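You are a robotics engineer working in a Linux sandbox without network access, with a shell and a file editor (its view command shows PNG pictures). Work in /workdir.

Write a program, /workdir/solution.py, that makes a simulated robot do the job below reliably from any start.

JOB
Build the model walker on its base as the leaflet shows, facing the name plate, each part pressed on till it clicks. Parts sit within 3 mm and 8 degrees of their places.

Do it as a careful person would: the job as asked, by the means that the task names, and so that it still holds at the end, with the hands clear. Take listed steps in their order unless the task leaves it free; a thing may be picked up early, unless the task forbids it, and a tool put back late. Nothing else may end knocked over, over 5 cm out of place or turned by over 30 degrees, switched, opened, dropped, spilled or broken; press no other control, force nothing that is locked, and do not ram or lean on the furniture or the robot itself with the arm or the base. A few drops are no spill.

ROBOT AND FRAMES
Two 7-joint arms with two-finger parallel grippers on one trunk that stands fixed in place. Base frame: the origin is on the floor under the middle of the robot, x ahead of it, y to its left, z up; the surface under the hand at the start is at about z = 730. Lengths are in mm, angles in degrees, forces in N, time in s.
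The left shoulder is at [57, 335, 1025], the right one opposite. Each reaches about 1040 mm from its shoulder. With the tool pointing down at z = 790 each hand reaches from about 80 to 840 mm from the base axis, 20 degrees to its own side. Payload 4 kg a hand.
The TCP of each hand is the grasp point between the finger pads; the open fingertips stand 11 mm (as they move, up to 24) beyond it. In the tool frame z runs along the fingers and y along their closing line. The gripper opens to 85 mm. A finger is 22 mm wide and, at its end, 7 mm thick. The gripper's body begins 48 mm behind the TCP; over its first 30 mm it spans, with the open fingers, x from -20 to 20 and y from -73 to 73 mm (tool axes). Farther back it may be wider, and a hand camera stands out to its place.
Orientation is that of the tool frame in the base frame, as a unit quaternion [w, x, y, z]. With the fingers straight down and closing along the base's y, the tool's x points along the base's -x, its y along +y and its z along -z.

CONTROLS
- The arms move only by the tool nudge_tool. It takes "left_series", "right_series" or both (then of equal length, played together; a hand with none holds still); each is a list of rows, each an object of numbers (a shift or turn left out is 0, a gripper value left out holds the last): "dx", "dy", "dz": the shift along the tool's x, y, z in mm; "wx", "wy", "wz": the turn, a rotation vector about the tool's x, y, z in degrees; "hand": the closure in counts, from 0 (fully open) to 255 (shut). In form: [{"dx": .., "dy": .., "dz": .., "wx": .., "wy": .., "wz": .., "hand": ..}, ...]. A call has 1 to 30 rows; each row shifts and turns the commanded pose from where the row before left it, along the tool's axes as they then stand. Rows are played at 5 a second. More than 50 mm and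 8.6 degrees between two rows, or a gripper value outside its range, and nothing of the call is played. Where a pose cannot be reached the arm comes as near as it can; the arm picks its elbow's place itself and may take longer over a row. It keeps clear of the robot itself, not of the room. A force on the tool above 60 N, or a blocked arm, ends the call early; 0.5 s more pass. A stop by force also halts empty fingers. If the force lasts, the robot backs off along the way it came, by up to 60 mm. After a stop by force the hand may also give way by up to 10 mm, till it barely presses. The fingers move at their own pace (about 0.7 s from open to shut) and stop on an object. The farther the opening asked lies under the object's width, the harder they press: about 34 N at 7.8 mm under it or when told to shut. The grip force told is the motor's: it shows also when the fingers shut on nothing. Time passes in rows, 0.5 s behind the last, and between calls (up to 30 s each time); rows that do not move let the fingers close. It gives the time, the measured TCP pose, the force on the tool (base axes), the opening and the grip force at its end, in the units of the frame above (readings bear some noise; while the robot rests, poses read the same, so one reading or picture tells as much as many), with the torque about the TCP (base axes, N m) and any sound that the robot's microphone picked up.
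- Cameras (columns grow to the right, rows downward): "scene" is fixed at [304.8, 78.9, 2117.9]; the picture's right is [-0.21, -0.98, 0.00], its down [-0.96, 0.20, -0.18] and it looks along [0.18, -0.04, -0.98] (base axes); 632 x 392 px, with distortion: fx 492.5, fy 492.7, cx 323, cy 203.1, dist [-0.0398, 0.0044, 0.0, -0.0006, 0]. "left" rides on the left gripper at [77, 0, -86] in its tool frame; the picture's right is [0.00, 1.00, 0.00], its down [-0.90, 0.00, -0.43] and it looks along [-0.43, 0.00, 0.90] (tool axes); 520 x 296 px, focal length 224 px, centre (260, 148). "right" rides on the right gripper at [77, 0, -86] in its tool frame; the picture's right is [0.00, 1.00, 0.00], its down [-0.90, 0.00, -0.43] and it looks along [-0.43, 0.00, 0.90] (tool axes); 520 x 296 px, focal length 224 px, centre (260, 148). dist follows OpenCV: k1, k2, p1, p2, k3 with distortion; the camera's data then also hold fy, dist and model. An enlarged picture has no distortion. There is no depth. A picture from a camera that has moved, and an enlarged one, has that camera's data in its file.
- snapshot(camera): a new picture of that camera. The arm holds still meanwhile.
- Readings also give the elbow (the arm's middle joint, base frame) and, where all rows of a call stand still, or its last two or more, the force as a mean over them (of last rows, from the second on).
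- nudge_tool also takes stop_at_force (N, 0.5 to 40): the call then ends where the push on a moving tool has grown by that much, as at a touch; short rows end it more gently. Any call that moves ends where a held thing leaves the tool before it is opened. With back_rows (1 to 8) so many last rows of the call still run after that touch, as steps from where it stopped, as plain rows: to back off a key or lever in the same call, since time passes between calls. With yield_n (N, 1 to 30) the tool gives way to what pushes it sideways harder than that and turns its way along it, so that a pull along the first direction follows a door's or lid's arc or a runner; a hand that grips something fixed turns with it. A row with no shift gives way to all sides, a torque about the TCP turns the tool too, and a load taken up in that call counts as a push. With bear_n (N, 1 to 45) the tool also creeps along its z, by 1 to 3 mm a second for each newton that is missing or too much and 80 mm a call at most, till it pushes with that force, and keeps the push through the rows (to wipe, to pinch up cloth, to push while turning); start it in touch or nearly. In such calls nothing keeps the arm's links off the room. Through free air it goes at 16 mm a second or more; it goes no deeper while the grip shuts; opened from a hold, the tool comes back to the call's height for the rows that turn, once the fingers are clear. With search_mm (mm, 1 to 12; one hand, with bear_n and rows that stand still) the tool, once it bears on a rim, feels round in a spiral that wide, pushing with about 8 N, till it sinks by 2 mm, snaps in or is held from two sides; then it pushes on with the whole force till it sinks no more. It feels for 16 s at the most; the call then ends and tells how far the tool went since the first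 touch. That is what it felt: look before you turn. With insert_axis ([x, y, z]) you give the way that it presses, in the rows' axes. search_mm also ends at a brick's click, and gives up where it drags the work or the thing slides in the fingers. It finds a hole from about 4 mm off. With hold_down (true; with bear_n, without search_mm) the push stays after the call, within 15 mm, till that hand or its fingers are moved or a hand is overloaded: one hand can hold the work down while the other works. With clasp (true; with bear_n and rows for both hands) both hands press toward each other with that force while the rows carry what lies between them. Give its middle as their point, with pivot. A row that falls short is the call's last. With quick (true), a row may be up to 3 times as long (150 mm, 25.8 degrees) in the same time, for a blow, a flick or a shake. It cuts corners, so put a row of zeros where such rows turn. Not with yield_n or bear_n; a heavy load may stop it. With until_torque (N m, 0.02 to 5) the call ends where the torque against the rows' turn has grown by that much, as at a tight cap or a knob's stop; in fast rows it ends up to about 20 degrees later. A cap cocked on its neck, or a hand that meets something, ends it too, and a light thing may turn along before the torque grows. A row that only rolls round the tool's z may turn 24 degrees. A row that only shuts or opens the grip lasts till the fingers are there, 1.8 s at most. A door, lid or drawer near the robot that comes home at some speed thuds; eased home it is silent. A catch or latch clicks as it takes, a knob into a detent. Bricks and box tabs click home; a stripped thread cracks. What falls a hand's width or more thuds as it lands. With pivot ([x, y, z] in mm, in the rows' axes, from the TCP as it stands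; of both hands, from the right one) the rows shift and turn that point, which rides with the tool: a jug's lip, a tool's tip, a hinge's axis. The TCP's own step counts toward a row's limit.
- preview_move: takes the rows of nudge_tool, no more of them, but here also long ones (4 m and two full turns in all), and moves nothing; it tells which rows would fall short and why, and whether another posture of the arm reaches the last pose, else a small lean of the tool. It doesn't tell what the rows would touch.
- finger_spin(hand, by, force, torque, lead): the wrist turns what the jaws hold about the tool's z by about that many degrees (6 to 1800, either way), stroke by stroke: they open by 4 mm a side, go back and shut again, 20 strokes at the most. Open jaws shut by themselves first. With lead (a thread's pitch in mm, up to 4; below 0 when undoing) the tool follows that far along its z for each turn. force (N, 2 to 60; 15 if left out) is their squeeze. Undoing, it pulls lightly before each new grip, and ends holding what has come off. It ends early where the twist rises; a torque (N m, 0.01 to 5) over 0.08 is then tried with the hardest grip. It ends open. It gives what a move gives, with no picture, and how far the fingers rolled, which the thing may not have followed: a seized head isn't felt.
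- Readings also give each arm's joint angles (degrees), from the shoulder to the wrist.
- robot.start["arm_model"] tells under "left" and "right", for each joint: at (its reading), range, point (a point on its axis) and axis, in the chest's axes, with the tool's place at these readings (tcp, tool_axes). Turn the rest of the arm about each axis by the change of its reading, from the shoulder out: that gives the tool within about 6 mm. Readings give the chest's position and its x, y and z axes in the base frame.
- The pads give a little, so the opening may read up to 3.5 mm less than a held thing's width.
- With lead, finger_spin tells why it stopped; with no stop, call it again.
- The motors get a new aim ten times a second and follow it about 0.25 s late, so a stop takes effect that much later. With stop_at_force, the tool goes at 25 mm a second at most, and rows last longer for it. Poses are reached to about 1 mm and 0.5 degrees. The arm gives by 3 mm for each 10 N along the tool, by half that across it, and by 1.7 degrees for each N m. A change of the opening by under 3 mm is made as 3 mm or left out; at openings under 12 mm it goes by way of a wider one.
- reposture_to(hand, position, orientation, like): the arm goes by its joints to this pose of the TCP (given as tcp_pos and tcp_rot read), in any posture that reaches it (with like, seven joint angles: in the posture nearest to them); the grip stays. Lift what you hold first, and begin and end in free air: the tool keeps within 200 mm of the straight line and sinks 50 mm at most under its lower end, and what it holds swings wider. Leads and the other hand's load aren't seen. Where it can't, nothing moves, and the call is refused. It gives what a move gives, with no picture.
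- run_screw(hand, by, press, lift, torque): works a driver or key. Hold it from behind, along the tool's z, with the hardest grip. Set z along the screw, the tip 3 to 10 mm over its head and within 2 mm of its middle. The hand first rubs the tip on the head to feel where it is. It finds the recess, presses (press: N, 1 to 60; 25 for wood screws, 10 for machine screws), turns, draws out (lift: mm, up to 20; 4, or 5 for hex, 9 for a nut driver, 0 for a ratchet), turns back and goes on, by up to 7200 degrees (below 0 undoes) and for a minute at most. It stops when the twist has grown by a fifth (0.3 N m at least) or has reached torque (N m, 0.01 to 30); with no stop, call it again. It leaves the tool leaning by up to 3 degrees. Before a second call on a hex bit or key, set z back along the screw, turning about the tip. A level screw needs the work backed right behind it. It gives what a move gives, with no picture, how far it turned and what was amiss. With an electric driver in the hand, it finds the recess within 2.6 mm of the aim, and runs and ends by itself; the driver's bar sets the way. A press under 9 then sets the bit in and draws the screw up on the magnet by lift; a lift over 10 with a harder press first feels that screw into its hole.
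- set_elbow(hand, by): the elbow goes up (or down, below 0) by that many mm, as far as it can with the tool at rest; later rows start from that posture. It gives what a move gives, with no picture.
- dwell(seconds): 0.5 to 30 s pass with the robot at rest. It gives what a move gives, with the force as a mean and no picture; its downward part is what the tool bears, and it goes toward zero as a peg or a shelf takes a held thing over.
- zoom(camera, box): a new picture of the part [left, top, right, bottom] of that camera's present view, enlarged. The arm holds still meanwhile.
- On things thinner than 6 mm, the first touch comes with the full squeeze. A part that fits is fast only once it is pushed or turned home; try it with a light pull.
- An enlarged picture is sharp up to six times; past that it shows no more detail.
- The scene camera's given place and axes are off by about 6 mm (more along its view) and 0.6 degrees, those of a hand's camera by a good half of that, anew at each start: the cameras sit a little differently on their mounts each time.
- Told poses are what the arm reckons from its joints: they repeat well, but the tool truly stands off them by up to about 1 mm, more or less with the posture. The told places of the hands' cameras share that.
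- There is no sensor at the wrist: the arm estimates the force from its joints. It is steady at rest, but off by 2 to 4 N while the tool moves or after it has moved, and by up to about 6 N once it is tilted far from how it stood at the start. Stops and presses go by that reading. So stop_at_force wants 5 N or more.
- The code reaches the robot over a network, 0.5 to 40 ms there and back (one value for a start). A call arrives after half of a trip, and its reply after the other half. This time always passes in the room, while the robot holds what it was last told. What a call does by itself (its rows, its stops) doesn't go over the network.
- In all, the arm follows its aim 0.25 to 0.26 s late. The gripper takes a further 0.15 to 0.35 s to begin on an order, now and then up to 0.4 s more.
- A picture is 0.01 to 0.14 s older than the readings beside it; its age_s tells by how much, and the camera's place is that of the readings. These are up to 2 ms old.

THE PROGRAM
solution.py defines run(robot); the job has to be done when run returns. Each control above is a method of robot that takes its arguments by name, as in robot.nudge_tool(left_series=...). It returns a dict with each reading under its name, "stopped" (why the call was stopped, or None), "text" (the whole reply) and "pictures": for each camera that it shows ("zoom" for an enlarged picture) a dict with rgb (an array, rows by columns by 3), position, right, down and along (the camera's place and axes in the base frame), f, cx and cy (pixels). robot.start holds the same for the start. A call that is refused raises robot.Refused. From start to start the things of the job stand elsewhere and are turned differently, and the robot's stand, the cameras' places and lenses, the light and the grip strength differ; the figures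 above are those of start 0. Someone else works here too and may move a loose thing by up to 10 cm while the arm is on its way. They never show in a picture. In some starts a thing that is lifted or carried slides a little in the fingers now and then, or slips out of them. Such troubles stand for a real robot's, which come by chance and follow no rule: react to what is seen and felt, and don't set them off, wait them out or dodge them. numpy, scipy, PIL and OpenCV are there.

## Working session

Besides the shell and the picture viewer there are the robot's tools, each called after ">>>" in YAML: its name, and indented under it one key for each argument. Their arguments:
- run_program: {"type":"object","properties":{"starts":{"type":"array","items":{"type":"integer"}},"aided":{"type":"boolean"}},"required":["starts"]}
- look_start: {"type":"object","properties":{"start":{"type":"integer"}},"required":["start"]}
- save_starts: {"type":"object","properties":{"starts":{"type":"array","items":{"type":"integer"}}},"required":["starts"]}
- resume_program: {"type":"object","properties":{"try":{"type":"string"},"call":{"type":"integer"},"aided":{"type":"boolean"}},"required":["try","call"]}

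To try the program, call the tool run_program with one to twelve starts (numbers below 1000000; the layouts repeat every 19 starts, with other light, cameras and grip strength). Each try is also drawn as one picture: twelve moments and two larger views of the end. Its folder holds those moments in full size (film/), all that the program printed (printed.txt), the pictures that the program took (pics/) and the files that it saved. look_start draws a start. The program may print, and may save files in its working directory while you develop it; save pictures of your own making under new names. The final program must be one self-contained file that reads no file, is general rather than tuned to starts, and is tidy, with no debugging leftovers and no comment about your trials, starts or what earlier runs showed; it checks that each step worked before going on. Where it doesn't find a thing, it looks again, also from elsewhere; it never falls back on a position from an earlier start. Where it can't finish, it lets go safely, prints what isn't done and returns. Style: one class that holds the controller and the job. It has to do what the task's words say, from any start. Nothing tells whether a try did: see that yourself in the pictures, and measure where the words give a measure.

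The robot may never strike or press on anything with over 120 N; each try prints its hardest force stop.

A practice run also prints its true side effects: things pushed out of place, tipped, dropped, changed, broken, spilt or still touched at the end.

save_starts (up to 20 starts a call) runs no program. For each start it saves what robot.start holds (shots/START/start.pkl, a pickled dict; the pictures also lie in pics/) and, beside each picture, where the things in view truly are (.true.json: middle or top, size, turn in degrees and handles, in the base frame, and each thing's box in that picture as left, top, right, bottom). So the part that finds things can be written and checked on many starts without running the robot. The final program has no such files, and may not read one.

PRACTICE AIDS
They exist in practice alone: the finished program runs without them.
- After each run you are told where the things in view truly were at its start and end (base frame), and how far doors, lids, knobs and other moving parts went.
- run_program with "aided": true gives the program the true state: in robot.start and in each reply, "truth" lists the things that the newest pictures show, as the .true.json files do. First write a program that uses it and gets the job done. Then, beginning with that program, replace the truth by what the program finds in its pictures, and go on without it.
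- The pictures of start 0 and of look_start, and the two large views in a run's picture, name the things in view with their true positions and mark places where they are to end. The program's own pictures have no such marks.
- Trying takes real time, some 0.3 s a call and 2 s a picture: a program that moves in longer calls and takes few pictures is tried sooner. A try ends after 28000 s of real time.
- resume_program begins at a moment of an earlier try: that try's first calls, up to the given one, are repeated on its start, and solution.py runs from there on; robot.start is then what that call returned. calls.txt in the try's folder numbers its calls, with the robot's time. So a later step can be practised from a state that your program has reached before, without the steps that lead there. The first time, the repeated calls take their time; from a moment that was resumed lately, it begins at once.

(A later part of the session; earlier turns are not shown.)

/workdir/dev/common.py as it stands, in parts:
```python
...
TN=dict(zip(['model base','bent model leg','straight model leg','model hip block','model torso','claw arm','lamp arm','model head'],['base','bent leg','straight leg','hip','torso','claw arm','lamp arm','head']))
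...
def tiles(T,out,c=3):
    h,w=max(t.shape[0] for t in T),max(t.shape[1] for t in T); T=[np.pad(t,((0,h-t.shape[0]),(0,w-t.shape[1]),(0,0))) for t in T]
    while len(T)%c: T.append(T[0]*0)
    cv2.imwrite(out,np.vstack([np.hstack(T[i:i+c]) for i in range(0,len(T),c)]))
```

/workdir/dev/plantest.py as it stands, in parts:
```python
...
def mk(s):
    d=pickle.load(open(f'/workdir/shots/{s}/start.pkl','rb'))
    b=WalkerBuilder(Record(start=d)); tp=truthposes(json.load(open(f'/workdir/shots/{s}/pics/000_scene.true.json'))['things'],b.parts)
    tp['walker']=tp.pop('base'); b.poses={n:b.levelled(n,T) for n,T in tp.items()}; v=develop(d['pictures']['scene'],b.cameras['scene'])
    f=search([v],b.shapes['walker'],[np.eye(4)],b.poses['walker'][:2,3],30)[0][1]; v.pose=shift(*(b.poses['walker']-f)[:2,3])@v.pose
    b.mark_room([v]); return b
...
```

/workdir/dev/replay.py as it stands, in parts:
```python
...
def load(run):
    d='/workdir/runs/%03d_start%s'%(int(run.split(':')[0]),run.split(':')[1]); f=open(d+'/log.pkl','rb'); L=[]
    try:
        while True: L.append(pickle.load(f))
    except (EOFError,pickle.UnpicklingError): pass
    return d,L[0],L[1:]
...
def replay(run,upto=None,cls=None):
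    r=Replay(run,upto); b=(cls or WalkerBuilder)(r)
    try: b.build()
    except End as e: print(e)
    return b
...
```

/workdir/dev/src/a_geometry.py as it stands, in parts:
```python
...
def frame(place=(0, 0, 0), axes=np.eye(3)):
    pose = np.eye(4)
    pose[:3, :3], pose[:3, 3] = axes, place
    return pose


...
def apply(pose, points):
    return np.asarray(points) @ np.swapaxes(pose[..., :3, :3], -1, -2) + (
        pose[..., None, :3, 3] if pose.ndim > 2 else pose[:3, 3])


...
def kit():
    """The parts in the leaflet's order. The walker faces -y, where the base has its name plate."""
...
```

View /workdir/start0/pics/000_scene.png

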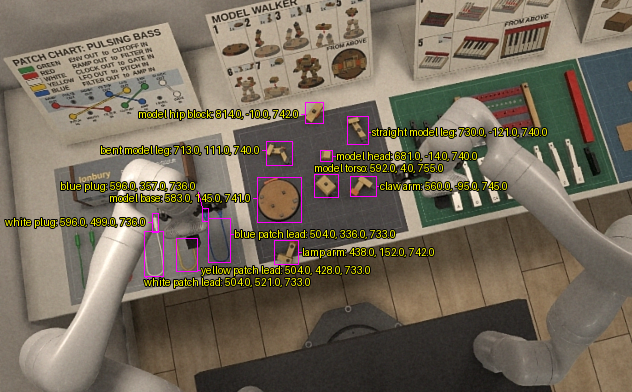

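```bash
cd /workdir/dev; cat replay.py gather.py an5.py calls.py evol.py tr.py; nproc
```

```text
exec(open('/workdir/dev/common.py').read())
class Refused(Exception): pass
class End(BaseException): pass
def load(run):
    d='/workdir/runs/%03d_start%s'%(int(run.split(':')[0]),run.split(':')[1]); f=open(d+'/log.pkl','rb'); L=[]
    try:
        while True: L.append(pickle.load(f))
    except (EOFError,pickle.UnpicklingError): pass
    return d,L[0],L[1:]
class Replay:
    Refused=Refused
    def __init__(s,run,upto=None): s.dir,s.start,s.log=load(run); s.i=0; s.upto=upto or len(s.log)
    def __getattr__(s,n):
        def call(**k):
            if s.i>=s.upto: raise End('end')
            m,kk,o=s.log[s.i]
            if m!=n: raise End(f'diverged at {s.i}: {n} vs {m}')
            s.i+=1
            if isinstance(o,str): raise Refused(o)
            return o
        return call
def replay(run,upto=None,cls=None):
    r=Replay(run,upto); b=(cls or WalkerBuilder)(r)
    try: b.build()
    except End as e: print(e)
    return b
if __name__=='__main__' and len(sys.argv)>1 and sys.argv[0].endswith('replay.py'): replay(sys.argv[1])
exec(open('/workdir/dev/replay.py').read())
data=[]
class G(WalkerBuilder):
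    def say(s,t): pass
    def look(s,*a,**k):
        s.lastview=super().look(*a,**k); return s.lastview
    def fetch(s,name,move):
        r=super().fetch(name,move)
        if r: s.grasp=s.held.tool.copy(); s.planned=move.grip.tool; s.views=[]
        return r
    def see_joint(s):
        w=s.poses['walker'].copy()
        r=super().see_joint(); v=s.lastview
        s.views.append(dict(picture=v.picture,pose=v.pose,tool=v.tool,gap=s.gap(),gains=s.cameras[s.hand].gains.copy(),corr=s.cameras[s.hand].correction.copy(),before=w,walker=s.poses['walker'].copy(),held=s.held.tool.copy()))
        return r
    def press(s,seat):
        d=dict(run=RUN,name=s.held.name,built=list(s.built),grasp=s.grasp,planned=s.planned,views=list(s.views),seat=seat,held=s.held.tool.copy(),width=s.held.width,hand=s.hand,pecks=[])
        data.append(d); return super().press(seat)
    def push(s,piece,h):
        s.rec=[s.tool()]; r=super().push(piece,h); data[-1]['pecks'].append((r,s.rec)); s.rec=None; return r
    def nudge(s,rows,**o):
        r=super().nudge(rows,**o)
        if getattr(s,'rec',None) is not None: s.rec.append(s.tool())
        return r
for RUN in sys.argv[2:]:
    replay(RUN,cls=G); print(RUN,len(data),flush=True)
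pickle.dump(data,open(sys.argv[1],'wb'))
src=open('/workdir/dev/an1.py').read().split("if __name__")[0]; exec(src)
D2=pickle.load(open('g3.pkl','rb'))+pickle.load(open('g4.pkl','rb'))
for d in D:
    d['pecks']=[('tip' if '~' in d['trace'] else 'click',[d['steps'][2][0],d['steps'][3][0],d['steps'][4][0]])]
ALL=D2+[d for i,d in enumerate(D) if i not in (20,22,40,59,60,1)]
def level(W): return shift(*W[:2,3],TABLE)@turn('z',untwist(W)[5])
STRICT=np.array([20,20,.01,.01,.01,20])
def judge(view,P,pose,spread,axes,others):
    pose,ag=fit([view],P,pose,spread,axes,others,(4,2,1)); return pose,overlap(view,P,pose,others)+.6*ag
def estimate(d):
    v=d['views'][-1]; view=mkview(v); P=K[d['name']]; WS=joined([K[o] for o in d['built']]); W0=level(v['walker'])
    g=view.tool@inv(d['grasp']); ax=sight_axes(view,apply(g,P.centre))
    H,sc=judge(view,P,g,HELD_FAST,ax,[(WS,W0)])
    if 'leg' in d['name']: H=view.tool@inv(d['held'])
    W,_=fit([view],WS,W0,STRICT,np.eye(4),[(P,H)])
    out={'cur':(d['held'],d['seat']),'strict':(inv(H)@view.tool,W@P.seat)}
    for key,sp in (('par',np.array([3,3,.01,1,1,1])),('par0',np.array([3,3,.01,.01,.01,1]))):
        offs=[]
        for p in P.parents:
            if p=='base': continue
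            due=W@K[p].seat; others=[(K[o],W@K[o].seat) for o in d['built'] if o!=p]+[(P,H)]
            q,ag=fit([view],K[p],due,sp,np.eye(4),others,(3,2,1)); pt=(inv(K[p].seat)@P.seat)[:3,3]+(0,0,P.peg_height)
            offs.append((apply(q,pt)-apply(due,pt))*(ag>.5))
        out[key]=(inv(H)@view.tool,shift(*np.mean(offs or [np.zeros(3)],0))@W@P.seat)
    return out
if __name__=='__main__':
  S={}
  for d in ALL:
    E=estimate(d); s=f"{d['run']} {d['name'][:6]:6}"
    for k,(h,seat) in E.items():
        o=[(r,untwist(inv(seat)@rec[1]@inv(h))) for r,rec in d['pecks']]
        for r,x in o: S.setdefault((k,r,d['name']=='head'),[]).append(norm(x[:2]))
        if d['name']=='head' or o[0][0]=='tip': s+=f"\n      {k:6} z{o[0][1][2]:.1f} "+' '.join(f"{r[0].upper() if r=='click' else ''}({x[0]:.1f},{x[1]:.1f})" for r,x in o[:9])
    if '\n' in s: print(s)
  for k in sorted(S): print(k,len(S[k]),np.percentile(S[k],[10,50,90,100]).round(1))
exec(open('/workdir/dev/replay.py').read())
d,st,L=load(sys.argv[1]); t0,t1=float(sys.argv[2]),float(sys.argv[3]); t=0; pics=[]
for i,(n,k,o) in enumerate(L):
    if isinstance(o,dict) and 'time_s' in o: t=o['time_s']
    if t0<=t<=t1 and n!='preview_move':
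        h='left' if 'left_series' in k or k.get('hand')=='left' else 'right'
        if isinstance(o,str): print(i+1,n,o[:100]); continue
        if n in('zoom','snapshot'):
            print(i+1,n,k); pics.append(list(o['pictures'].values())[0]['rgb'][...,::-1]); continue
        print(i+1,t,n[:5],h[0],len(k.get(h+'_series',[])),{a:b for a,b in k.items() if 'series' not in a and a not in('insert_axis','position','orientation','like','hand')} or '',o[h+'_tcp_pos'],o[h+'_wrist_force'],o[h+'_moment'],o[h+'_finger_gap'],o.get('heard',''),(o['stopped'] or '')[:200])
if pics: tiles([(255*(p/255.)**.75).astype('u1') for p in pics],'/workdir/dev/o.png',2)
exec(open('/workdir/dev/replay.py').read())
exec('_TN='+open('/workdir/dev/rec.py').read().split('_TN=')[1].split('_run2')[0])
d,st,L=load(sys.argv[1]); t=0; last=''
for i,(n,k,o) in enumerate(L):
    if isinstance(o,str): continue
    t=o.get('time_s',t)
    if o.get('heard'): print(i+1,t,o['heard'])
    if 'truth' in o and n=='zoom':
        th=[x for x in o['truth'] if x['name']=='model base' or (x['centre'][2]>775)]
        e=_errors(th); b=[x for x in th if x['name']=='model base']
        if b and e and e!=last: print(i+1,t,b[0]['centre'][:2],b[0]['yaw'],e); last=e
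exec(open('/workdir/dev/replay.py').read())
d,st,L=load(sys.argv[1]); t=0; last=None
for i,(n,k,o) in enumerate(L):
    if isinstance(o,str): continue
    t=o.get('time_s',t)
    if 'truth' in o and n in('zoom','snapshot'):
        for x in o['truth']:
            if x['name']==sys.argv[2]:
                s=(x['centre'],x['yaw'],x['tilt'])
                if s!=last: print(i+1,t,*s)
                last=s
2
```

```bash
cd /workdir/runs; cat 018_start11/say.txt | cut -c1-220 | tail -75; ls 018_start11
```

```text
 284.0 s    walker 1.31 changed [ 0.4  0.4  0.5 -0.1 -0.1  0.2]
 284.0 s    play [[-0.0, 0.3, 0.0]]
 294.0 s    push 9.0/2 7.9/4 7.5/6 7.2/8 7.0/9 5.7/9 5.0/12 4.6/12 0.6/11 click
 294.9 s    aside [0. 0.] air [-0.5  0.4 10.9] landed [-0.   0.4]
 298.1 s  the torso has clicked home
 298.1 s  claw arm: right 8>8 w22, right 38>60 w22, left 15>15 w22
 305.9 s    sight 1.50 moved [2.1 0.5]
 307.1 s    sight 1.50 moved [0.5 0.2]
 310.9 s    gap 22.1 of 22, force 43.0 off [ 0.6  0.3 -0.2  0.1 -0.  -0. ]
 314.4 s    held 1.47 1.49 changed [ 0.4 -0.   0.2 -0.   0.   0.1]
 320.0 s  claw arm: right 38>60 w22, left 15>15 w22
 329.5 s    sight 1.50 moved [1.  0.7]
 330.7 s    sight 1.45 moved [0.6 0.1]
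 334.6 s    gap 22.1 of 22, force 42.6 off [-0.   0.1 -0.4  0.   0.1 -0.1]
 338.6 s    held 1.51 1.52 changed [ 0.5 -0.3  0.4  0.   0.  -0. ]
 344.2 s  claw arm: left 15>15 w22
 366.9 s    sight 1.45 moved [0.9 0.7]
 368.1 s    sight 1.48 moved [0.6 0.1]
 371.3 s    gap 22.1 of 22, force 42.8 off [ 0.5 -0.1  0.4  0.2  0.1 -0.2]
 374.3 s    held 1.35 1.38 changed [ 0.4  0.8  0.2  0.   0.  -0. ]
 374.3 s    walker 1.34 changed [ 0.3 -0.1  0.3  0.  -0.5  0.7]
 374.3 s    play [[0.1, 0.1, 0.1]]
 376.9 s    held 1.31 1.32 changed [ 0.  -0.1  0.   0.   0.  -0. ]
 376.9 s    walker 1.35 changed [-0.1 -0.  -0.5 -0.   0.1 -0.1]
 376.9 s    play [[0.1, 0.1, -0.2]]
 385.3 s    push 8.3/2 6.9/5 6.5/6 5.9/8 5.0/9 4.2/11 3.7/12 0.2/11 click
 386.3 s    aside [0. 0.] air [0.3 0.6 8.9] landed [0.5 0.4]
 388.5 s  the claw arm has clicked home
 388.5 s  lamp arm: left 12>60 w22, left 30>30 w22
 396.0 s    sight 1.44 moved [0.9 4.7]
 397.1 s    sight 1.44 moved [0.7 0.6]
 400.8 s    gap 22.1 of 22, force 42.9 off [ 0.2  0.   0.1 -0.   0.3  0.2]
 403.6 s    held 1.28 1.30 changed [ 0.2  0.4  0.2 -0.   0.   0. ]
 408.5 s  lamp arm: left 30>30 w22
 418.3 s    sight 1.37 moved [0.9 1. ]
 419.4 s    sight 1.40 moved [0.8 1. ]
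 424.3 s    gap 22.1 of 22, force 42.9 off [-0.5  0.1  0.2  0.2 -0.   0.5]
 427.1 s    held 1.32 1.42 changed [-1.5  0.4  2.7 -0.1 -0.3 -0.4]
 427.1 s    walker 1.24 changed [-0.   0.5  0.2  0.5 -0.2 -2.4]
 427.1 s    play [[0.1, -0.2, 0.3]]
 427.1 s  trouble: the lamp arm has shifted too far in the fingers
 434.6 s  lamp arm: left 15>16 w22
 440.0 s    sight 1.37 moved [2.2 0.1]
 441.1 s    sight 1.37 moved [0.4 0.7]
 445.9 s    gap 22.1 of 22, force 42.4 off [-0.3  0.6 -0.3  0.1  0.2 -0. ]
 448.6 s    held 1.29 1.33 changed [ 0.6  0.6  0.4 -0.  -0.   0. ]
 448.6 s    walker 1.36 changed [-0.6 -0.1 -0.9 -0.1 -0.1  0.8]
 448.6 s    play [[0.1, 0.0, 0.0]]
 451.3 s    held 1.31 1.33 changed [ 0.1 -0.   0.   0.  -0.  -0. ]
 451.3 s    walker 1.36 changed [ 0.7 -0.4  0.5 -0.1 -0.2  1.4]
 451.3 s    play [[-0.2, 0.0, 0.1]]
 461.4 s    push 7.6/2 6.7/3 5.9/5 5.8/6 4.9/8 3.9/8 3.5/9 2.6/12 1.9/13 -1.8/11 click
 462.3 s    aside [0. 0.] air [-0.3 -0.3  8.5] landed [ 0.7 -2.4]
 464.7 s  the lamp arm has clicked home
 464.7 s  head: right 15>15 w26
 478.3 s    sight 1.51 moved [2.2 5.4]
 479.4 s    sight 1.48 moved [0.7 0.3]
 483.6 s    gap 26.0 of 26, force 42.3 off [-0.3  0.  -0.2 -0.2  0.1 -0. ]
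 487.2 s    held 1.34 1.34 changed [ 0.4 -0.4  0.3  0.   0.  -0. ]
 487.2 s    walker 1.32 changed [-0.9  0.3  1.9  0.3  1.5  0. ]
 487.2 s    play [[0.2, -0.5, -0.0]]
 489.4 s    held 1.38 1.38 changed [ 0.  0.  0.  0.  0. -0.]
 489.4 s    walker 1.32 changed [ 0.2  0.5 -0.   0.   0.1  0. ]
 489.4 s    play [[0.2, -0.5, -0.0]]
 494.9 s    push 7.6/-1 7.5/2 7.5/3 7.5/5 tip
 495.7 s    aside [0. 0.] air [ 0.3  0.  10.2] landed [0.1 0.3]
 501.6 s    push 7.8/1 7.7/3 7.6/6 7.6/6 tip
 502.3 s    aside [ 0. -1.] air [ 0.2 -1.1 10.2] landed [ 0.2 -1. ]
 508.1 s    push 8.1/-0 7.6/1 7.6/4 7.5/5 tip
 508.8 s    aside [-1.5  0.5] air [-1.8  0.7 10.2] landed [-0.9  0.4]
 520.4 s    push 7.7/0 7.3/1 6.4/2 5.4/3 5.3/5 4.8/7 3.8/8 3.3/10 2.9/11 2.7/13 2.1/15 -1.3/14 click
 521.5 s    aside [1.5 1. ] air [ 1.7  0.6 10.2] landed [1.9 2.3]
 523.8 s  the head has clicked home
 529.0 s  the walker is built
ERR bent 0.3,0.7,0.4/0/1 stra 0.3,-0.1,-0.6/-1/0 hip 0.0,1.8,0.5/-1/2 tors -0.0,2.8,0.5/-1/2 claw 0.9,2.3,1.2/1/2 lamp -0.2,1.9,1.2/0/2 head -0.6,3.2,0.5/-1/1
calls.txt
film
film.png
log.pkl
pics
printed.txt
say.txt
solution.py
```

```bash
cd /workdir/dev; export OMP_NUM_THREADS=1; python3 evol.py 18:11 | cut -c1-200; python3 evol.py 18:12 | cut -c1-200; cat common.py an1.py | head -70
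```

```text
54 104.5 [716.0, 32.0] -79.0  bent 149.0,-78.1,5.4/-11/1
71 123.3 [716.0, 32.0] -79.0  bent 0.3,0.7,26.4/0/0
75 125.5 [716.0, 32.0] -79.0  bent 1.3,0.5,12.4/-1/1
88 136.0 snap
95 146.2 [716.0, 32.0] -79.0  bent 0.3,0.7,0.4/0/0
129 185.6 [716.0, 32.0] -79.0  bent 0.3,0.7,0.4/0/0 stra 106.8,-97.2,2.4/-11/0
138 197.4 [716.0, 32.0] -79.0  bent 0.3,0.7,0.4/0/0
146 204.8 [716.0, 32.0] -79.0  bent 0.3,0.7,0.4/0/0 stra 2.3,-0.5,26.4/-1/1
150 207.3 [716.0, 32.0] -79.0  bent 0.3,0.7,0.4/0/0 stra 0.7,1.9,13.4/-1/1
162 218.3 snap
169 228.2 [716.0, 32.0] -79.0  bent 0.3,0.7,0.4/0/0 stra 0.3,-0.1,0.4/-1/1
178 237.6 [716.0, 32.0] -79.0  bent 0.3,0.7,0.4/0/0 stra 0.3,-0.1,0.4/-1/1 hip 0.8,0.6,25.5/-1/1
182 240.1 [716.0, 32.0] -79.0  bent 0.3,0.7,0.4/0/0 stra 0.3,-0.1,0.4/-1/1 hip -1.0,2.0,11.5/0/1
203 257.3 snap
210 269.8 [716.0, 32.0] -79.0  bent 0.3,0.7,0.4/0/0 stra 0.3,-0.1,0.4/-1/0 hip -0.2,0.8,0.5/0/0
219 281.7 [716.0, 32.0] -79.0  bent 0.3,0.7,0.4/0/0 stra 0.3,-0.1,0.4/-1/0 hip -0.2,0.8,0.5/0/0 tors -0.2,1.9,24.5/0/1
223 284.0 [716.0, 32.0] -79.0  bent 0.3,0.7,0.4/0/0 stra 0.3,-0.1,0.4/-1/0 hip -0.2,0.8,0.5/0/0 tors -0.2,1.9,12.5/-1/1
235 294.0 snap
242 305.9 [716.0, 32.0] -79.0  bent 0.3,0.7,0.4/0/1 stra 0.3,-0.1,0.4/-1/0 hip -0.2,0.8,0.5/0/1 tors -0.2,1.9,0.5/0/1
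270 338.6 [716.0, 32.0] -79.0  bent 0.3,0.7,0.4/0/1 stra 0.3,-0.1,0.4/-1/0 hip -0.2,0.8,0.5/0/1 tors -0.2,1.9,0.5/0/1 claw 46.4,-172.6,-65.8/19/0
283 366.9 [716.0, 32.0] -79.0  bent 0.3,0.7,0.4/0/1 stra 0.3,-0.1,0.4/-1/0 hip -0.2,0.8,0.5/0/1 tors -0.2,1.9,0.5/0/1
291 374.3 [716.0, 32.0] -79.0  bent 0.3,0.7,0.4/0/1 stra 0.3,-0.1,0.4/-1/0 hip -0.2,0.8,0.5/0/1 tors -0.2,1.9,0.5/0/1 claw -11.3,2.6,25.2/0/0
295 376.9 [716.0, 32.0] -79.0  bent 0.3,0.7,0.4/0/1 stra 0.3,-0.1,0.4/-1/0 hip -0.2,0.8,0.5/0/1 tors -0.2,1.9,0.5/0/1 claw -0.3,1.5,11.2/0/1
306 385.3 snap
313 396.0 [716.0, 32.0] -79.0  bent 0.3,0.7,0.4/-1/0 stra 0.3,-0.1,0.4/-1/0 hip -0.2,0.8,0.5/-1/0 tors -0.4,0.9,0.5/-1/1 claw -0.3,1.5,0.2/0/1
321 403.6 [716.0, 32.0] -79.0  bent 0.3,0.7,0.4/-1/0 stra 0.3,-0.1,0.4/-1/0 hip -0.2,0.8,0.5/-1/0 tors -0.4,0.9,0.5/-1/1 claw -0.3,1.5,0.2/0/1 lamp -52.0,-165.2,-64.8/-71/1
330 418.3 [716.0, 32.0] -79.0  bent 0.3,0.7,0.4/-1/0 stra 0.3,-0.1,0.4/-1/0 hip -0.2,0.8,0.5/-1/0 tors -0.4,0.9,0.5/-1/1 claw -0.3,1.5,0.2/0/1
340 427.1 [716.0, 32.0] -79.0  bent 0.3,0.7,0.4/-1/0 stra 0.3,-0.1,0.4/-1/0 hip -0.2,0.8,0.5/-1/0 tors -0.4,0.9,0.5/-1/1 claw -0.3,1.5,0.2/0/1 lamp 10.8,0.8,26.2/0/1
349 440.0 [716.0, 32.0] -79.0  bent 0.3,0.7,0.4/-1/0 stra 0.3,-0.1,0.4/-1/0 hip -0.2,0.8,0.5/-1/0 tors -0.4,0.9,0.5/-1/1 claw -0.3,1.5,0.2/0/1
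359 448.6 [716.0, 32.0] -79.0  bent 0.3,0.7,0.4/-1/0 stra 0.3,-0.1,0.4/-1/0 hip -0.2,0.8,0.5/-1/0 tors -0.4,0.9,0.5/-1/1 claw -0.3,1.5,0.2/0/1 lamp 10.2,-2.1,25.2/-3/0
363 451.3 [716.0, 32.0] -79.0  bent 0.3,0.7,0.4/-1/0 stra 0.3,-0.1,0.4/-1/0 hip -0.2,0.8,0.5/-1/0 tors -0.4,0.9,0.5/-1/1 claw -0.3,1.5,0.2/0/1 lamp -1.8,-0.8,11.2/-2/1
376 461.4 snap
386 478.3 [716.0, 32.0] -79.0  bent 0.3,0.7,0.4/0/0 stra 0.3,-0.1,0.4/-1/0 hip -0.2,0.8,0.5/-1/0 tors 0.6,0.7,0.5/0/3 claw 0.5,0.3,4.2/1/2 lamp 1.4,-0.4,-0.8/0/1
395 487.2 [716.0, 32.0] -79.0  bent 0.3,0.7,0.4/0/0 stra 0.3,-0.1,0.4/-1/0 hip -0.2,0.8,0.5/-1/0 tors 0.6,0.7,0.5/0/3 claw 0.5,0.3,4.2/1/2 lamp 1.4,-0.4,-0.8/0/1 head -2.0,1.4,26.5/-1/1
399 489.4 [716.0, 32.0] -79.0  bent 0.3,0.7,0.4/0/0 stra 0.3,-0.1,0.4/-1/0 hip -0.2,0.8,0.5/-1/0 tors 0.6,0.7,0.5/0/3 claw 0.5,0.3,3.2/1/2 lamp 1.4,-0.4,-0.8/0/1 head 2.0,0.6,16.5/-1/1
441 520.4 snap
61 121.9 [732.0, 77.0] 88.0  bent 0.4,0.2,26.4/0/0
65 124.0 [732.0, 77.0] 88.0  bent -0.6,0.2,14.4/-1/0
77 133.1 snap
84 142.4 [732.0, 77.0] 88.0  bent 0.4,0.2,0.4/0/0
93 151.4 [732.0, 77.0] 88.0  bent 0.4,0.2,0.4/0/0 stra -0.4,0.5,26.4/0/1
97 153.7 [732.0, 77.0] 88.0  bent 0.4,0.2,0.4/0/0 stra 0.7,-0.4,13.4/0/1
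110 163.8 snap
117 174.0 [733.0, 77.0] 88.0  bent -0.6,0.2,0.4/0/0 stra -0.4,0.5,0.4/0/1
141 217.5 [733.0, 77.0] 88.0  bent -0.6,0.2,0.4/0/0 stra -0.4,0.5,0.4/0/1 hip 0.0,0.8,25.5/0/0
145 219.9 [733.0, 77.0] 88.0  bent -0.6,0.2,0.4/0/0 stra -0.4,0.5,0.4/0/1 hip -2.0,0.7,13.5/1/0
158 230.1 snap
168 248.6 [732.0, 76.0] 88.0  bent 0.5,-0.8,0.4/0/0 stra 0.7,-0.4,0.4/0/0 hip 0.1,-0.2,0.5/1/0
177 259.4 [732.0, 76.0] 88.0  bent 0.5,-0.8,0.4/0/0 stra 0.7,-0.4,0.4/0/0 hip 0.1,-0.2,0.5/1/0 tors -1.0,-2.3,23.5/0/0
181 261.7 [732.0, 76.0] 88.0  bent 0.5,-0.8,0.4/0/0 stra 0.7,-0.4,0.4/0/0 hip 0.1,-0.2,0.5/1/0 tors -2.0,-3.3,11.5/0/0
194 271.8 snap
205 290.3 [733.0, 76.0] 88.0  bent 0.4,0.2,-0.6/0/0 stra 0.6,0.6,0.4/0/0 hip 0.0,0.8,-0.5/-1/0 tors -0.1,0.7,0.5/0/0
213 299.6 [733.0, 76.0] 88.0  bent 0.4,0.2,-0.6/0/0 stra 0.6,0.6,0.4/0/0 hip 0.0,0.8,-0.5/-1/0 tors -0.1,0.7,0.5/0/0 claw -36.3,194.0,-64.8/2/0
222 309.7 [733.0, 76.0] 88.0  bent 0.4,0.2,-0.6/0/0 stra 0.6,0.6,0.4/0/0 hip 0.0,0.8,-0.5/-1/0 tors -0.1,0.7,0.5/0/0
230 316.6 [733.0, 76.0] 88.0  bent 0.4,0.2,-0.6/0/0 stra 0.6,0.6,0.4/0/0 hip 0.0,0.8,-0.5/-1/0 tors -0.1,0.7,0.5/0/0 claw -13.6,1.7,23.2/0/1
234 319.7 [733.0, 76.0] 88.0  bent 0.4,0.2,0.4/0/0 stra 0.6,0.6,0.4/0/0 hip 0.0,0.8,0.5/0/0 tors -0.1,0.7,0.5/1/1 claw 0.5,0.2,8.2/0/1
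247 329.7 snap
254 340.5 [733.0, 77.0] 88.0  bent -0.6,0.2,-0.6/-1/0 stra -0.3,-0.5,0.4/0/1 hip 0.1,-0.2,0.5/-1/0 tors -2.1,-0.3,1.5/-1/5 claw -2.5,1.1,-1.8/-3/2
263 349.6 [733.0, 77.0] 88.0  bent -0.6,0.2,-0.6/-1/0 stra -0.3,-0.5,0.4/0/1 hip 0.1,-0.2,0.5/-1/0 tors -2.1,-0.3,1.5/-1/5 claw -2.5,1.1,-1.8/-3/2 lamp 12.6,-4.0,24.2/-3/1
267 352.1 [733.0, 77.0] 88.0  bent -1.6,0.2,0.4/-1/1 stra -0.4,0.5,0.4/0/1 hip -1.0,0.8,0.5/-1/1 tors -2.1,0.7,1.5/-1/2 claw -2.6,2.1,0.2/-3/2 lamp -3.6,-0.6,11.2/-1/1
279 361.2 snap
286 372.2 [733.0, 76.0] 88.0  bent -0.6,0.2,0.4/0/1 stra -0.4,0.5,0.4/-1/1 hip -1.0,0.8,0.5/-1/0 tors -0.1,0.7,1.5/-3/2 claw -1.6,3.1,3.2/-5/2 lamp -1.5,-1.5,-0.8/-1/1
296 381.8 [733.0, 76.0] 88.0  bent -0.6,0.2,0.4/0/1 stra -0.4,0.5,0.4/-1/1 hip -1.0,0.8,0.5/-1/0 tors -0.1,0.7,1.5/-3/2 claw -1.6,3.1,3.2/-5/2 lamp -1.5,-1.5,-0.8/-1/1 head -2.9,-1.1,24.5/-2/1
300 383.9 [733.0, 76.0] 88.0  bent -0.6,0.2,0.4/0/1 stra -0.4,0.5,0.4/-1/1 hip -1.0,0.8,0.5/-1/0 tors -0.1,0.7,1.5/-3/2 claw -1.6,3.1,3.2/-5/2 lamp -0.5,-1.5,-0.8/-1/1 head 0.0,0.0,11.5/-2/1
402 462.4 [733.0, 76.0] 88.0  bent 0.5,-0.8,0.4/0/0 stra 0.7,-1.4,0.4/-1/1 hip 0.1,-1.2,0.5/-1/4 tors 0.1,-4.2,0.5/-2/5 claw -0.5,-0.8,0.2/-4/5 lamp -0.4,-4.5,0.2/-1/5 head 0.1,-1.0,24.5/-3/16
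406 465.7 [733.0, 76.0] 88.0  bent 0.5,-0.8,0.4/0/0 stra 0.7,-1.4,0.4/-1/1 hip 0.1,-1.2,0.5/-1/4 tors 0.1,-4.2,0.5/-2/5 claw -0.5,-0.8,0.2/-4/5 lamp -0.4,-4.5,0.2/-1/5 head 0.2,-6.0,11.5/0/15
491 534.6 [734.0, 76.0] 88.0  bent 0.4,0.2,0.4/0/0 stra -0.3,-1.5,0.4/-1/2 hip 0.1,-1.2,0.5/-2/2 tors 0.0,-2.2,0.5/-2/2 claw -0.5,0.2,0.2/-4/3 lamp -0.5,-3.5,0.2/-1/3
499 542.8 [734.0, 76.0] 88.0  bent 0.4,0.2,0.4/0/0 stra -0.3,-1.5,0.4/-1/2 hip 0.1,-1.2,0.5/-2/2 tors 0.0,-2.2,0.5/-2/2 claw -0.5,0.2,0.2/-4/3 lamp -0.5,-3.5,0.2/-1/3 head 0.1,-3.0,24.5/-1/6
503 545.1 [734.0, 76.0] 88.0  bent 0.4,0.2,0.4/0/0 stra -0.3,-1.5,0.4/-1/2 hip 0.1,-1.2,0.5/-2/2 tors 0.0,-2.2,0.5/-2/2 claw -0.5,0.2,0.2/-4/3 lamp -0.5,-3.5,0.2/-1/3 head -0.9,-2.0,12.5/-2/6
517 555.7 snap
import time,pickle,glob,json,sys,os
exec(''.join(open(f).read() for f in sorted(glob.glob('/workdir/dev/src/[a-z]_*.py'))))
np.set_printoptions(precision=2,suppress=True,linewidth=170)
TN=dict(zip(['model base','bent model leg','straight model leg','model hip block','model torso','claw arm','lamp arm','model head'],['base','bent leg','straight leg','hip','torso','claw arm','lamp arm','head']))
def truthposes(things,K):
    out={}
    for t in things:
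        if t['name'] in TN:
            n=TN[t['name']]; T=turn('z',t['yaw']+(180 if t['tilt']>90 else 0))@turn('y',-t['tilt']); V=np.vstack([b.corners for b in K[n].bodies])
            T[:3,3]=np.array(t['centre'])-T[:3,:3]@((V.min(0)+V.max(0))/2); out[n]=T
    return out
def overlay(rgb,view,items,scale=1):
    im=cv2.resize((255*(rgb[...,::-1]/255.)**.75).astype('u1'),None,fx=scale,fy=scale,interpolation=cv2.INTER_CUBIC)
    for i,(sh,T) in enumerate(items):
        e=visible_edges(view,sh,T,[x for j,x in enumerate(items) if j!=i])
        for p in project(view,apply(T,e.points)): cv2.circle(im,tuple((((p+.5)*scale-.5)*16).astype(int)),10,[(0,255,0),(255,255,0),(255,0,255)][i%3],-1,cv2.LINE_AA,4)
    return im
def tiles(T,out,c=3):
    h,w=max(t.shape[0] for t in T),max(t.shape[1] for t in T); T=[np.pad(t,((0,h-t.shape[0]),(0,w-t.shape[1]),(0,0))) for t in T]
    while len(T)%c: T.append(T[0]*0)
    cv2.imwrite(out,np.vstack([np.hstack(T[i:i+c]) for i in range(0,len(T),c)]))
exec(open('/workdir/dev/common.py').read())
D=pickle.load(open('g1.pkl','rb'))+pickle.load(open('g2.pkl','rb'))
K=kit()
def mkview(v):
    view=develop(v['picture'],Record(gains=v['gains'],correction=v['corr'])); view.tool=v['tool']; view.hiding=[(finger_shape(v['gap']),v['tool'])]; return view
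def sight_axes(view,pt):
    return swing((0,0,1),unit(pt-view.pose[:3,3]))
if __name__=='__main__':
  for i,d in enumerate(D):
    v=d['views'][-1]; view=mkview(v); P=K[d['name']]; W=v['walker']
    heldpose=view.tool@inv(d['held']); g=view.tool@inv(d['grasp'])
    ax=sight_axes(view,apply(heldpose,P.centre))
    dd=(apply(heldpose,P.centre)-apply(g,P.centre))@ax[:3,:3]
    tilt=untwist(inv(W)@heldpose)[3:]
    s=f"{i:2d} {d['run']} {d['name'][:6]:6} stuck={'~' in d['trace']:d}{d['trace'].count('~'):3d} held-grasp(sight) {dd.round(1)} {apart(heldpose,g)[1]:.1f}deg"
    par=[p for p in P.parents if p!='base']
    par=par if d['name']=='hip' else par[:1]
    for p in par:
        pose=W@K[p].seat
        others=[(K[o],W@K[o].seat) for o in d['built'] if o!=p]+[(P,heldpose)]
        ax=sight_axes(view,apply(pose,K[p].centre))
        q,ag=fit([view],K[p],pose,np.array([3,3,.02,1,1,1]),ax,others,(2,1.5,1))
        tip=apply(inv(K[p].seat),apply(P.seat,(0,0,0)) if d['name']!='hip' else apply(K[p].seat,K[p].crown))
        s+=f" | {p[:4]} {ag:.2f} {((apply(q,tip)-apply(pose,tip))@W[:3,:3]).round(1)} {untwist(inv(pose)@q)[3:].round(1)}"
    print(s)
```

```bash
cd /workdir/dev; export OMP_NUM_THREADS=1; grep -n "claw\|trouble\|looking\|from the\|sight 0\|sight 1.[012]" ../runs/018_start13/say.txt | cut -c1-150 | head -30; cat > fl1.py <<'E'
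exec(open('/workdir/dev/replay.py').read())
import os
T=[]
for s in sorted(os.listdir('/workdir/shots'),key=int)[:19]:
    st=pickle.load(open(f'/workdir/shots/{s}/start.pkl','rb')); T.append(cv2.resize(st['pictures']['scene']['rgb'][60:330,130:520,::-1],None,fx=1,fy=1))
    cv2.putText(T[-1],s,(5,20),0,.7,(0,0,255),2)
tiles(T,'o.png',4)
E
python3 fl1.py; ls /workdir/shots
```

```text
4:  95.7 s  scene error [ 2.5 23.4] found ['torso', 'straight leg', 'bent leg', 'hip', 'lamp arm', 'head', 'claw arm', 'walker']
73: 302.9 s  claw arm: left 15>15 w22
74: 317.2 s    sight 0.76 moved [ 32.9 155.3]
75: 317.2 s  looking for the claw arm
76: 319.8 s    from the hand: 0.92
77: 329.4 s    from the hand: 0.84
78: 336.8 s    from the hand: 0.83
79: 352.4 s    from the hand: 0.73
80: 364.4 s    from the scene: 0.83
81: 364.4 s    the claw arm is at [370. 194. 754.] up [ 0.24  0.75 -0.62]
82: 364.4 s  claw arm: right 15>46 w19, right 21>52 w22, left 38>60 w22, left 15>15 w22
83: 403.4 s    sight 0.87 moved [1.1 1.8]
84: 403.4 s  looking for the claw arm
85: 407.7 s    from the hand: 0.81
86: 422.4 s    from the hand: 0.91
87: 431.2 s    from the hand: 0.89
88: 438.6 s    from the hand: 0.85
89: 450.8 s    from the scene: 1.43
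90: 450.8 s    the claw arm is at [419. 189. 742.] up [ 0.99  0.02 -0.15]
91: 450.8 s  claw arm: right 39>60 w22, left 15>15 w22
96: 505.2 s  claw arm: left 15>15 w22
108: 544.5 s  the claw arm has clicked home
128: 578.6 s  trouble: the lamp arm has shifted too far in the fingers
156:ERR bent -0.5,0.5,0.4/-1/0 stra 0.1,0.3,0.4/-1/0 hip -0.3,-0.2,0.5/-1/0 tors 0.5,0.7,0.5/-2/0 claw 0.1,1.7,0.2/0/1 lamp -0.5,-0.3,0.2/-1/1 head -0
0
1
10
11
12
13
14
15
16
17
18
2
3
4
5
6
7
8
9
```

View /workdir/dev/o.png

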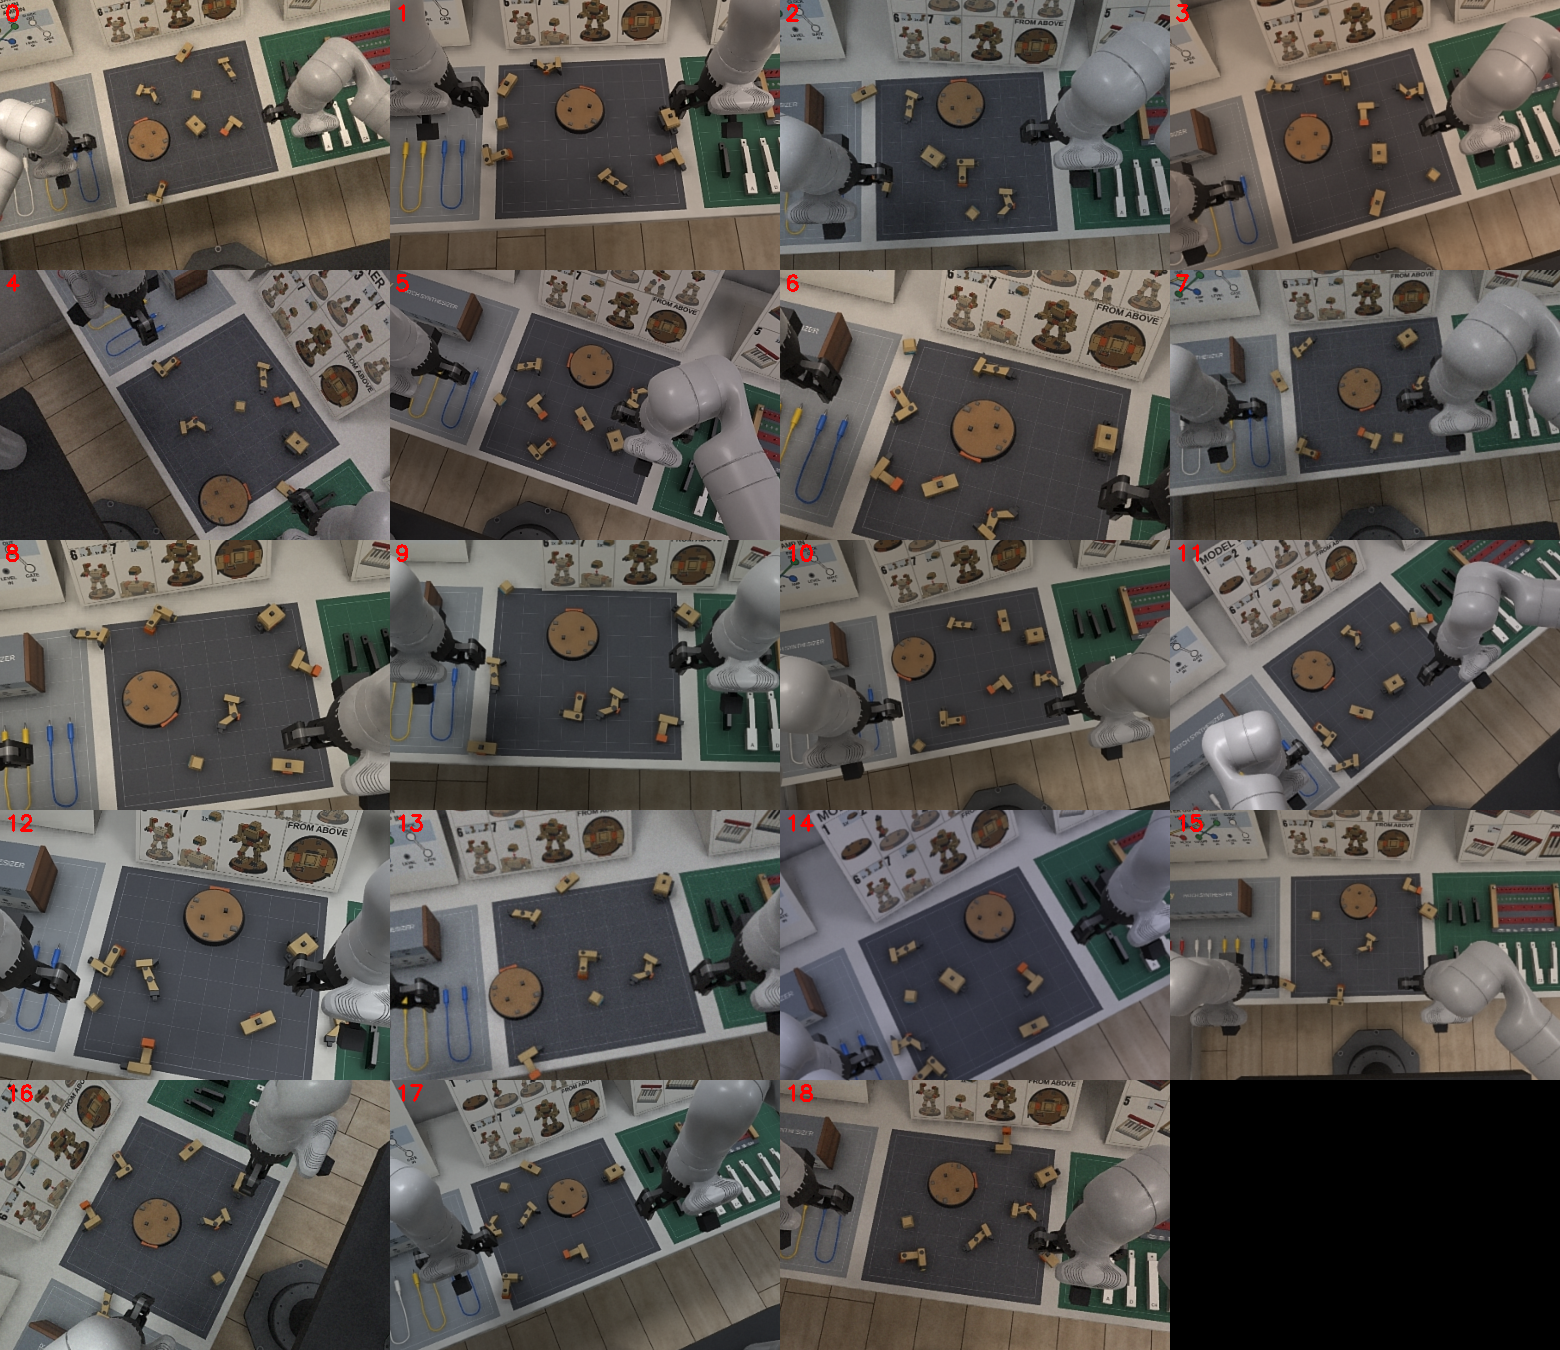

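```bash
cd /workdir/dev; export OMP_NUM_THREADS=1; cat > sl1.py <<'E'
exec(open('/workdir/dev/replay.py').read())
K=kit()
for run in ['16:3','16:5','16:6','16:7','18:8','18:10','18:11','18:12','18:13']:
    d,st,L=load(run); R=st; ref={}; last={}
    for i,(n,k,o) in enumerate(L):
        if isinstance(o,str): continue
        if 'truth' in o and n in('zoom',) and k['camera']!='scene':
            last.update({TN[t['name']]:t for t in o['truth'] if t['name'] in TN})
            h=k['camera']
            if h in ref:
                nm,c0,t0=ref[h]; w,*q=R[h+'_tcp_rot']; T=frame(R[h+'_tcp_pos'],Rotation.from_quat([*q,w]).as_matrix())
                c=apply(inv(T),last[nm]['centre']); e=c-c0
                if norm(e)>2: print(run,R['time_s'],nm,'tool',e.round(1),'world',(T[:3,:3]@e).round(1),'tilt',last[nm]['tilt'],'gravity in tool',(-T[2,:3]).round(2))
        if n=='nudge_tool':
            R=o; h='left' if 'left_series' in k else 'right'; r=k[h+'_series'][0]
            if 'hand' in r:
                ref.pop(h,None)
                if r['hand']>250:
                    w,*q=R[h+'_tcp_rot']; T=frame(R[h+'_tcp_pos'],Rotation.from_quat([*q,w]).as_matrix())
                    nm=min(last,key=lambda m:norm(np.array(last[m]['centre'])-T[:3,3])); ref[h]=(nm,apply(inv(T),last[nm]['centre']),R['time_s'])
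        elif n=='reposture_to': R=o
E
python3 sl1.py
```

```text
16:5 258.6 hip tool [ 1.6 -0.3 -1.4] world [ 0.4 -1.1  1.8] tilt 1 gravity in tool [-0.26  0.03  0.96]
16:7 225.5 straight leg tool [  5.3  37.  129.9] world [  20.7   56.2 -121.2] tilt 94 gravity in tool [ 0.4  -0.    0.92]
16:7 311.0 straight leg tool [-1.8  1.2 -0.9] world [-1.7 -1.5  0.4] tilt 2 gravity in tool [-0.26  0.    0.97]
16:7 313.0 straight leg tool [-1.2  1.6 -1.5] world [-1.3 -1.9  1. ] tilt 0 gravity in tool [-0.31 -0.01  0.95]
16:7 461.2 claw arm tool [ 23.9  11.9 118.3] world [ -21.2    4.5 -119.4] tilt 72 gravity in tool [ 0.05 -0.    1.  ]
18:12 187.7 hip tool [ 29.5 -40.3 128.2] world [   7.8  -46.4 -129.3] tilt 0 gravity in tool [ 0.41 -0.    0.91]
18:13 532.9 claw arm tool [-0.7  2.3  0.6] world [-2.3  0.2 -0.8] tilt 0 gravity in tool [-0.26 -0.    0.97]
18:13 632.0 head tool [ 1.1 -2.6 -0.9] world [0.3 2.7 1.1] tilt 1 gravity in tool [-0.27  0.    0.96]
18:13 634.2 head tool [ 0.9 -3.  -1.2] world [0.1 3.  1.3] tilt 1 gravity in tool [-0.26 -0.01  0.97]
```

```bash
cd /workdir/runs; for f in 017*/say.txt 018*/say.txt; do awk -v F=${f%/*} '/: (left|right)/{n=$3} /push/{p=$0; sub(/.*push/,"",p)} /aside/{a=$0; sub(/.*aside/,"",a); if (p ~ /tip|jam|pop/ || prev) print F, n, p, a; prev=(p ~ /tip|jam|pop/)}' $f; done | cut -c1-200
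```

```text
018_start10 head:  15.3/2 15.2/4 15.2/7 tip  [0. 0.] air [ 1.3 -0.4 15.3] landed [ 1.4 -0.3]
018_start10 head:  15.2/3 15.2/6 15.0/8 tip  [-0.5  0. ] air [ 0.3 -0.6 15.3] landed [ 0.7 -0.4]
018_start10 head:  15.1/3 15.1/5 15.0/8 tip  [-1.   0.5] air [ 0.2 -0.1 15.2] landed [ 0.1 -0. ]
018_start10 head:  15.0/2 14.9/5 14.9/8 tip  [-1.5  0. ] air [-0.8 -0.2 15.2] landed [-0.5  0.1]
018_start10 head:  8.7/-1 7.6/1 6.6/3 6.1/5 5.6/8 4.6/9 4.1/11 3.6/13 -0.3/10 click  [0. 0.] air [-0.6 -0.3 10.8] landed [-0.  0.]
018_start11 hip:  9.8/3 9.8/4 9.8/6 tip  [0. 0.] air [ 0.7  0.4 10.1] landed [0.5 0.3]
018_start11 hip:  8.4/3 7.6/4 7.2/6 7.0/7 6.6/9 5.4/10 5.2/12 4.5/14 4.0/16 0.4/14 click  [-0.5 -1. ] air [-0.3 -1.2 10.4] landed [-0.7 -0.6]
018_start11 head:  7.6/-1 7.5/2 7.5/3 7.5/5 tip  [0. 0.] air [ 0.3  0.  10.2] landed [0.1 0.3]
018_start11 head:  7.8/1 7.7/3 7.6/6 7.6/6 tip  [ 0. -1.] air [ 0.2 -1.1 10.2] landed [ 0.2 -1. ]
018_start11 head:  8.1/-0 7.6/1 7.6/4 7.5/5 tip  [-1.5  0.5] air [-1.8  0.7 10.2] landed [-0.9  0.4]
018_start11 head:  7.7/0 7.3/1 6.4/2 5.4/3 5.3/5 4.8/7 3.8/8 3.3/10 2.9/11 2.7/13 2.1/15 -1.3/14 click  [1.5 1. ] air [ 1.7  0.6 10.2] landed [1.9 2.3]
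018_start12 head:  12.6/2 12.4/4 12.3/6 tip  [0. 0.] air [ 0.3 -0.8 12.7] landed [ 0.1 -1.7]
018_start12 head:  12.2/2 12.2/5 12.1/7 tip  [0.  0.5] air [ 0.3  0.6 12.2] landed [0.9 0.3]
018_start12 head:  12.1/1 11.8/3 11.8/5 tip  [-1.   0.5] air [-0.8  0.7 12.1] landed [0.1 0.3]
018_start12 head:  11.8/2 11.7/5 11.7/7 tip  [-1.5  0. ] air [-0.8 -0.1 11.8] landed [-0.8 -0.1]
018_start12 head:  9.7/1 8.7/3 8.4/3 7.9/5 7.3/7 7.0/8 6.9/9 6.9/12 tip  [0. 2.] air [-0.6  1.6 10.8] landed [1.2 1. ]
018_start12 head:  9.8/4 8.8/6 8.3/8 8.1/8 7.8/10 7.0/12 6.8/13 6.9/15 6.8/17 tip  [-1.  2.] air [-1.6  1.2 10.2] landed [0.6 0.8]
018_start12 head:  10.0/2 8.9/3 8.6/4 8.1/5 7.1/9 7.0/11 6.7/12 6.7/14 tip  [-1.  2.] air [-0.8  1.2 10.9] landed [0.2 1.2]
018_start12 head:  9.5/0 8.7/2 8.3/3 7.9/6 7.0/7 6.8/9 6.5/11 6.5/12 tip  [-2.   1.5] air [-1.6  0.6 10.5] landed [-1.4  0.1]
018_start12 head:  11.9/2 9.1/3 8.8/5 8.1/6 7.9/6 7.2/10 7.2/11 7.1/13 tip  [ 2. -1.] air [ 2.5 -1.3 12.1] landed [ 4.2 -0.4]
018_start12 head:  13.2/2 13.2/3 13.1/5 tip  [0. 0.] air [ 0.2 -0.2 13.1] landed [ 0.3 -0.2]
018_start12 head:  13.0/2 13.0/4 12.9/6 tip  [-0.5  1. ] air [-0.4  0.6 13.2] landed [-0.3  0.4]
018_start12 head:  12.9/3 13.0/4 12.9/6 tip  [-1. -1.] air [-0.3 -0.4 13. ] landed [-0.3 -0.6]
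018_start12 head:  13.0/3 12.9/4 12.9/7 tip  [1.5 1. ] air [ 1.7  0.3 13. ] landed [2. 0.]
018_start12 head:  12.9/1 12.9/3 12.8/5 tip  [-2.  0.] air [-1.3  0.1 13. ] landed [-1.9  0.2]
018_start12 head:  12.9/2 12.9/4 12.9/5 tip  [0.5 2. ] air [ 0.9  0.7 13.1] landed [1.6 0.5]
018_start12 head:  12.6/2 12.6/4 12.5/4 tip  [-0.5  2. ] air [-0.3  1.5 12.7] landed [0.  1.5]
018_start12 head:  12.6/2 12.6/4 12.6/6 tip  [ 0. -2.] air [ 0.6 -0.1 12.6] landed [ 1.6 -0.5]
018_start12 head:  8.1/-1 8.0/2 7.9/2 7.8/4 tip  [-0.5 -2. ] air [ 0.  -1.5 12.8] landed [-0.8 -1.4]
018_start12 head:  8.9/0 8.0/3 7.1/6 6.5/7 6.1/9 5.9/10 4.6/10 4.1/12 4.0/12 3.5/14 -0.1/14 click  [0. 0.] air [-0.6 -1.2 11.1] landed [ 1.  -0.2]
018_start13 lamp  7.5/2 6.2/2 5.3/4 4.8/7 4.4/10 3.9/12 3.3/15 3.1/16 2.9/17 2.5/19 jam  [0. 0.] air [0.6 0.5 8.8] landed [0.  1.6]
018_start13 lamp  7.4/1 6.6/3 6.0/5 5.2/7 3.9/8 3.4/10 -0.1/9 click  [0. 0.] air [0.1 0.2 8.1] landed [ 0.4 -0. ]
018_start8 head:  9.5/3 9.4/4 9.5/7 tip  [0. 0.] air [-0.3 -0.1  9.7] landed [ 0.6 -0. ]
018_start8 head:  9.4/2 9.3/5 9.2/8 9.1/11 tip  [-1.  0.] air [-1.2 -0.  10.2] landed [-0.9 -0.4]
018_start8 head:  9.2/2 9.2/5 9.1/8 9.1/10 tip  [-0.5  1.5] air [-0.5  1.1 10. ] landed [-0.6  1.1]
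018_start8 head:  8.4/1 7.6/3 6.9/4 6.6/6 5.4/8 4.8/11 4.4/13 3.5/15 0.1/12 click  [ 1.  -1.5] air [ 0.6 -1.3 10.5] landed [ 0.2 -2.5]awk: fatal: cannot open file `017*/say.txt' for reading: No such file or directory
```

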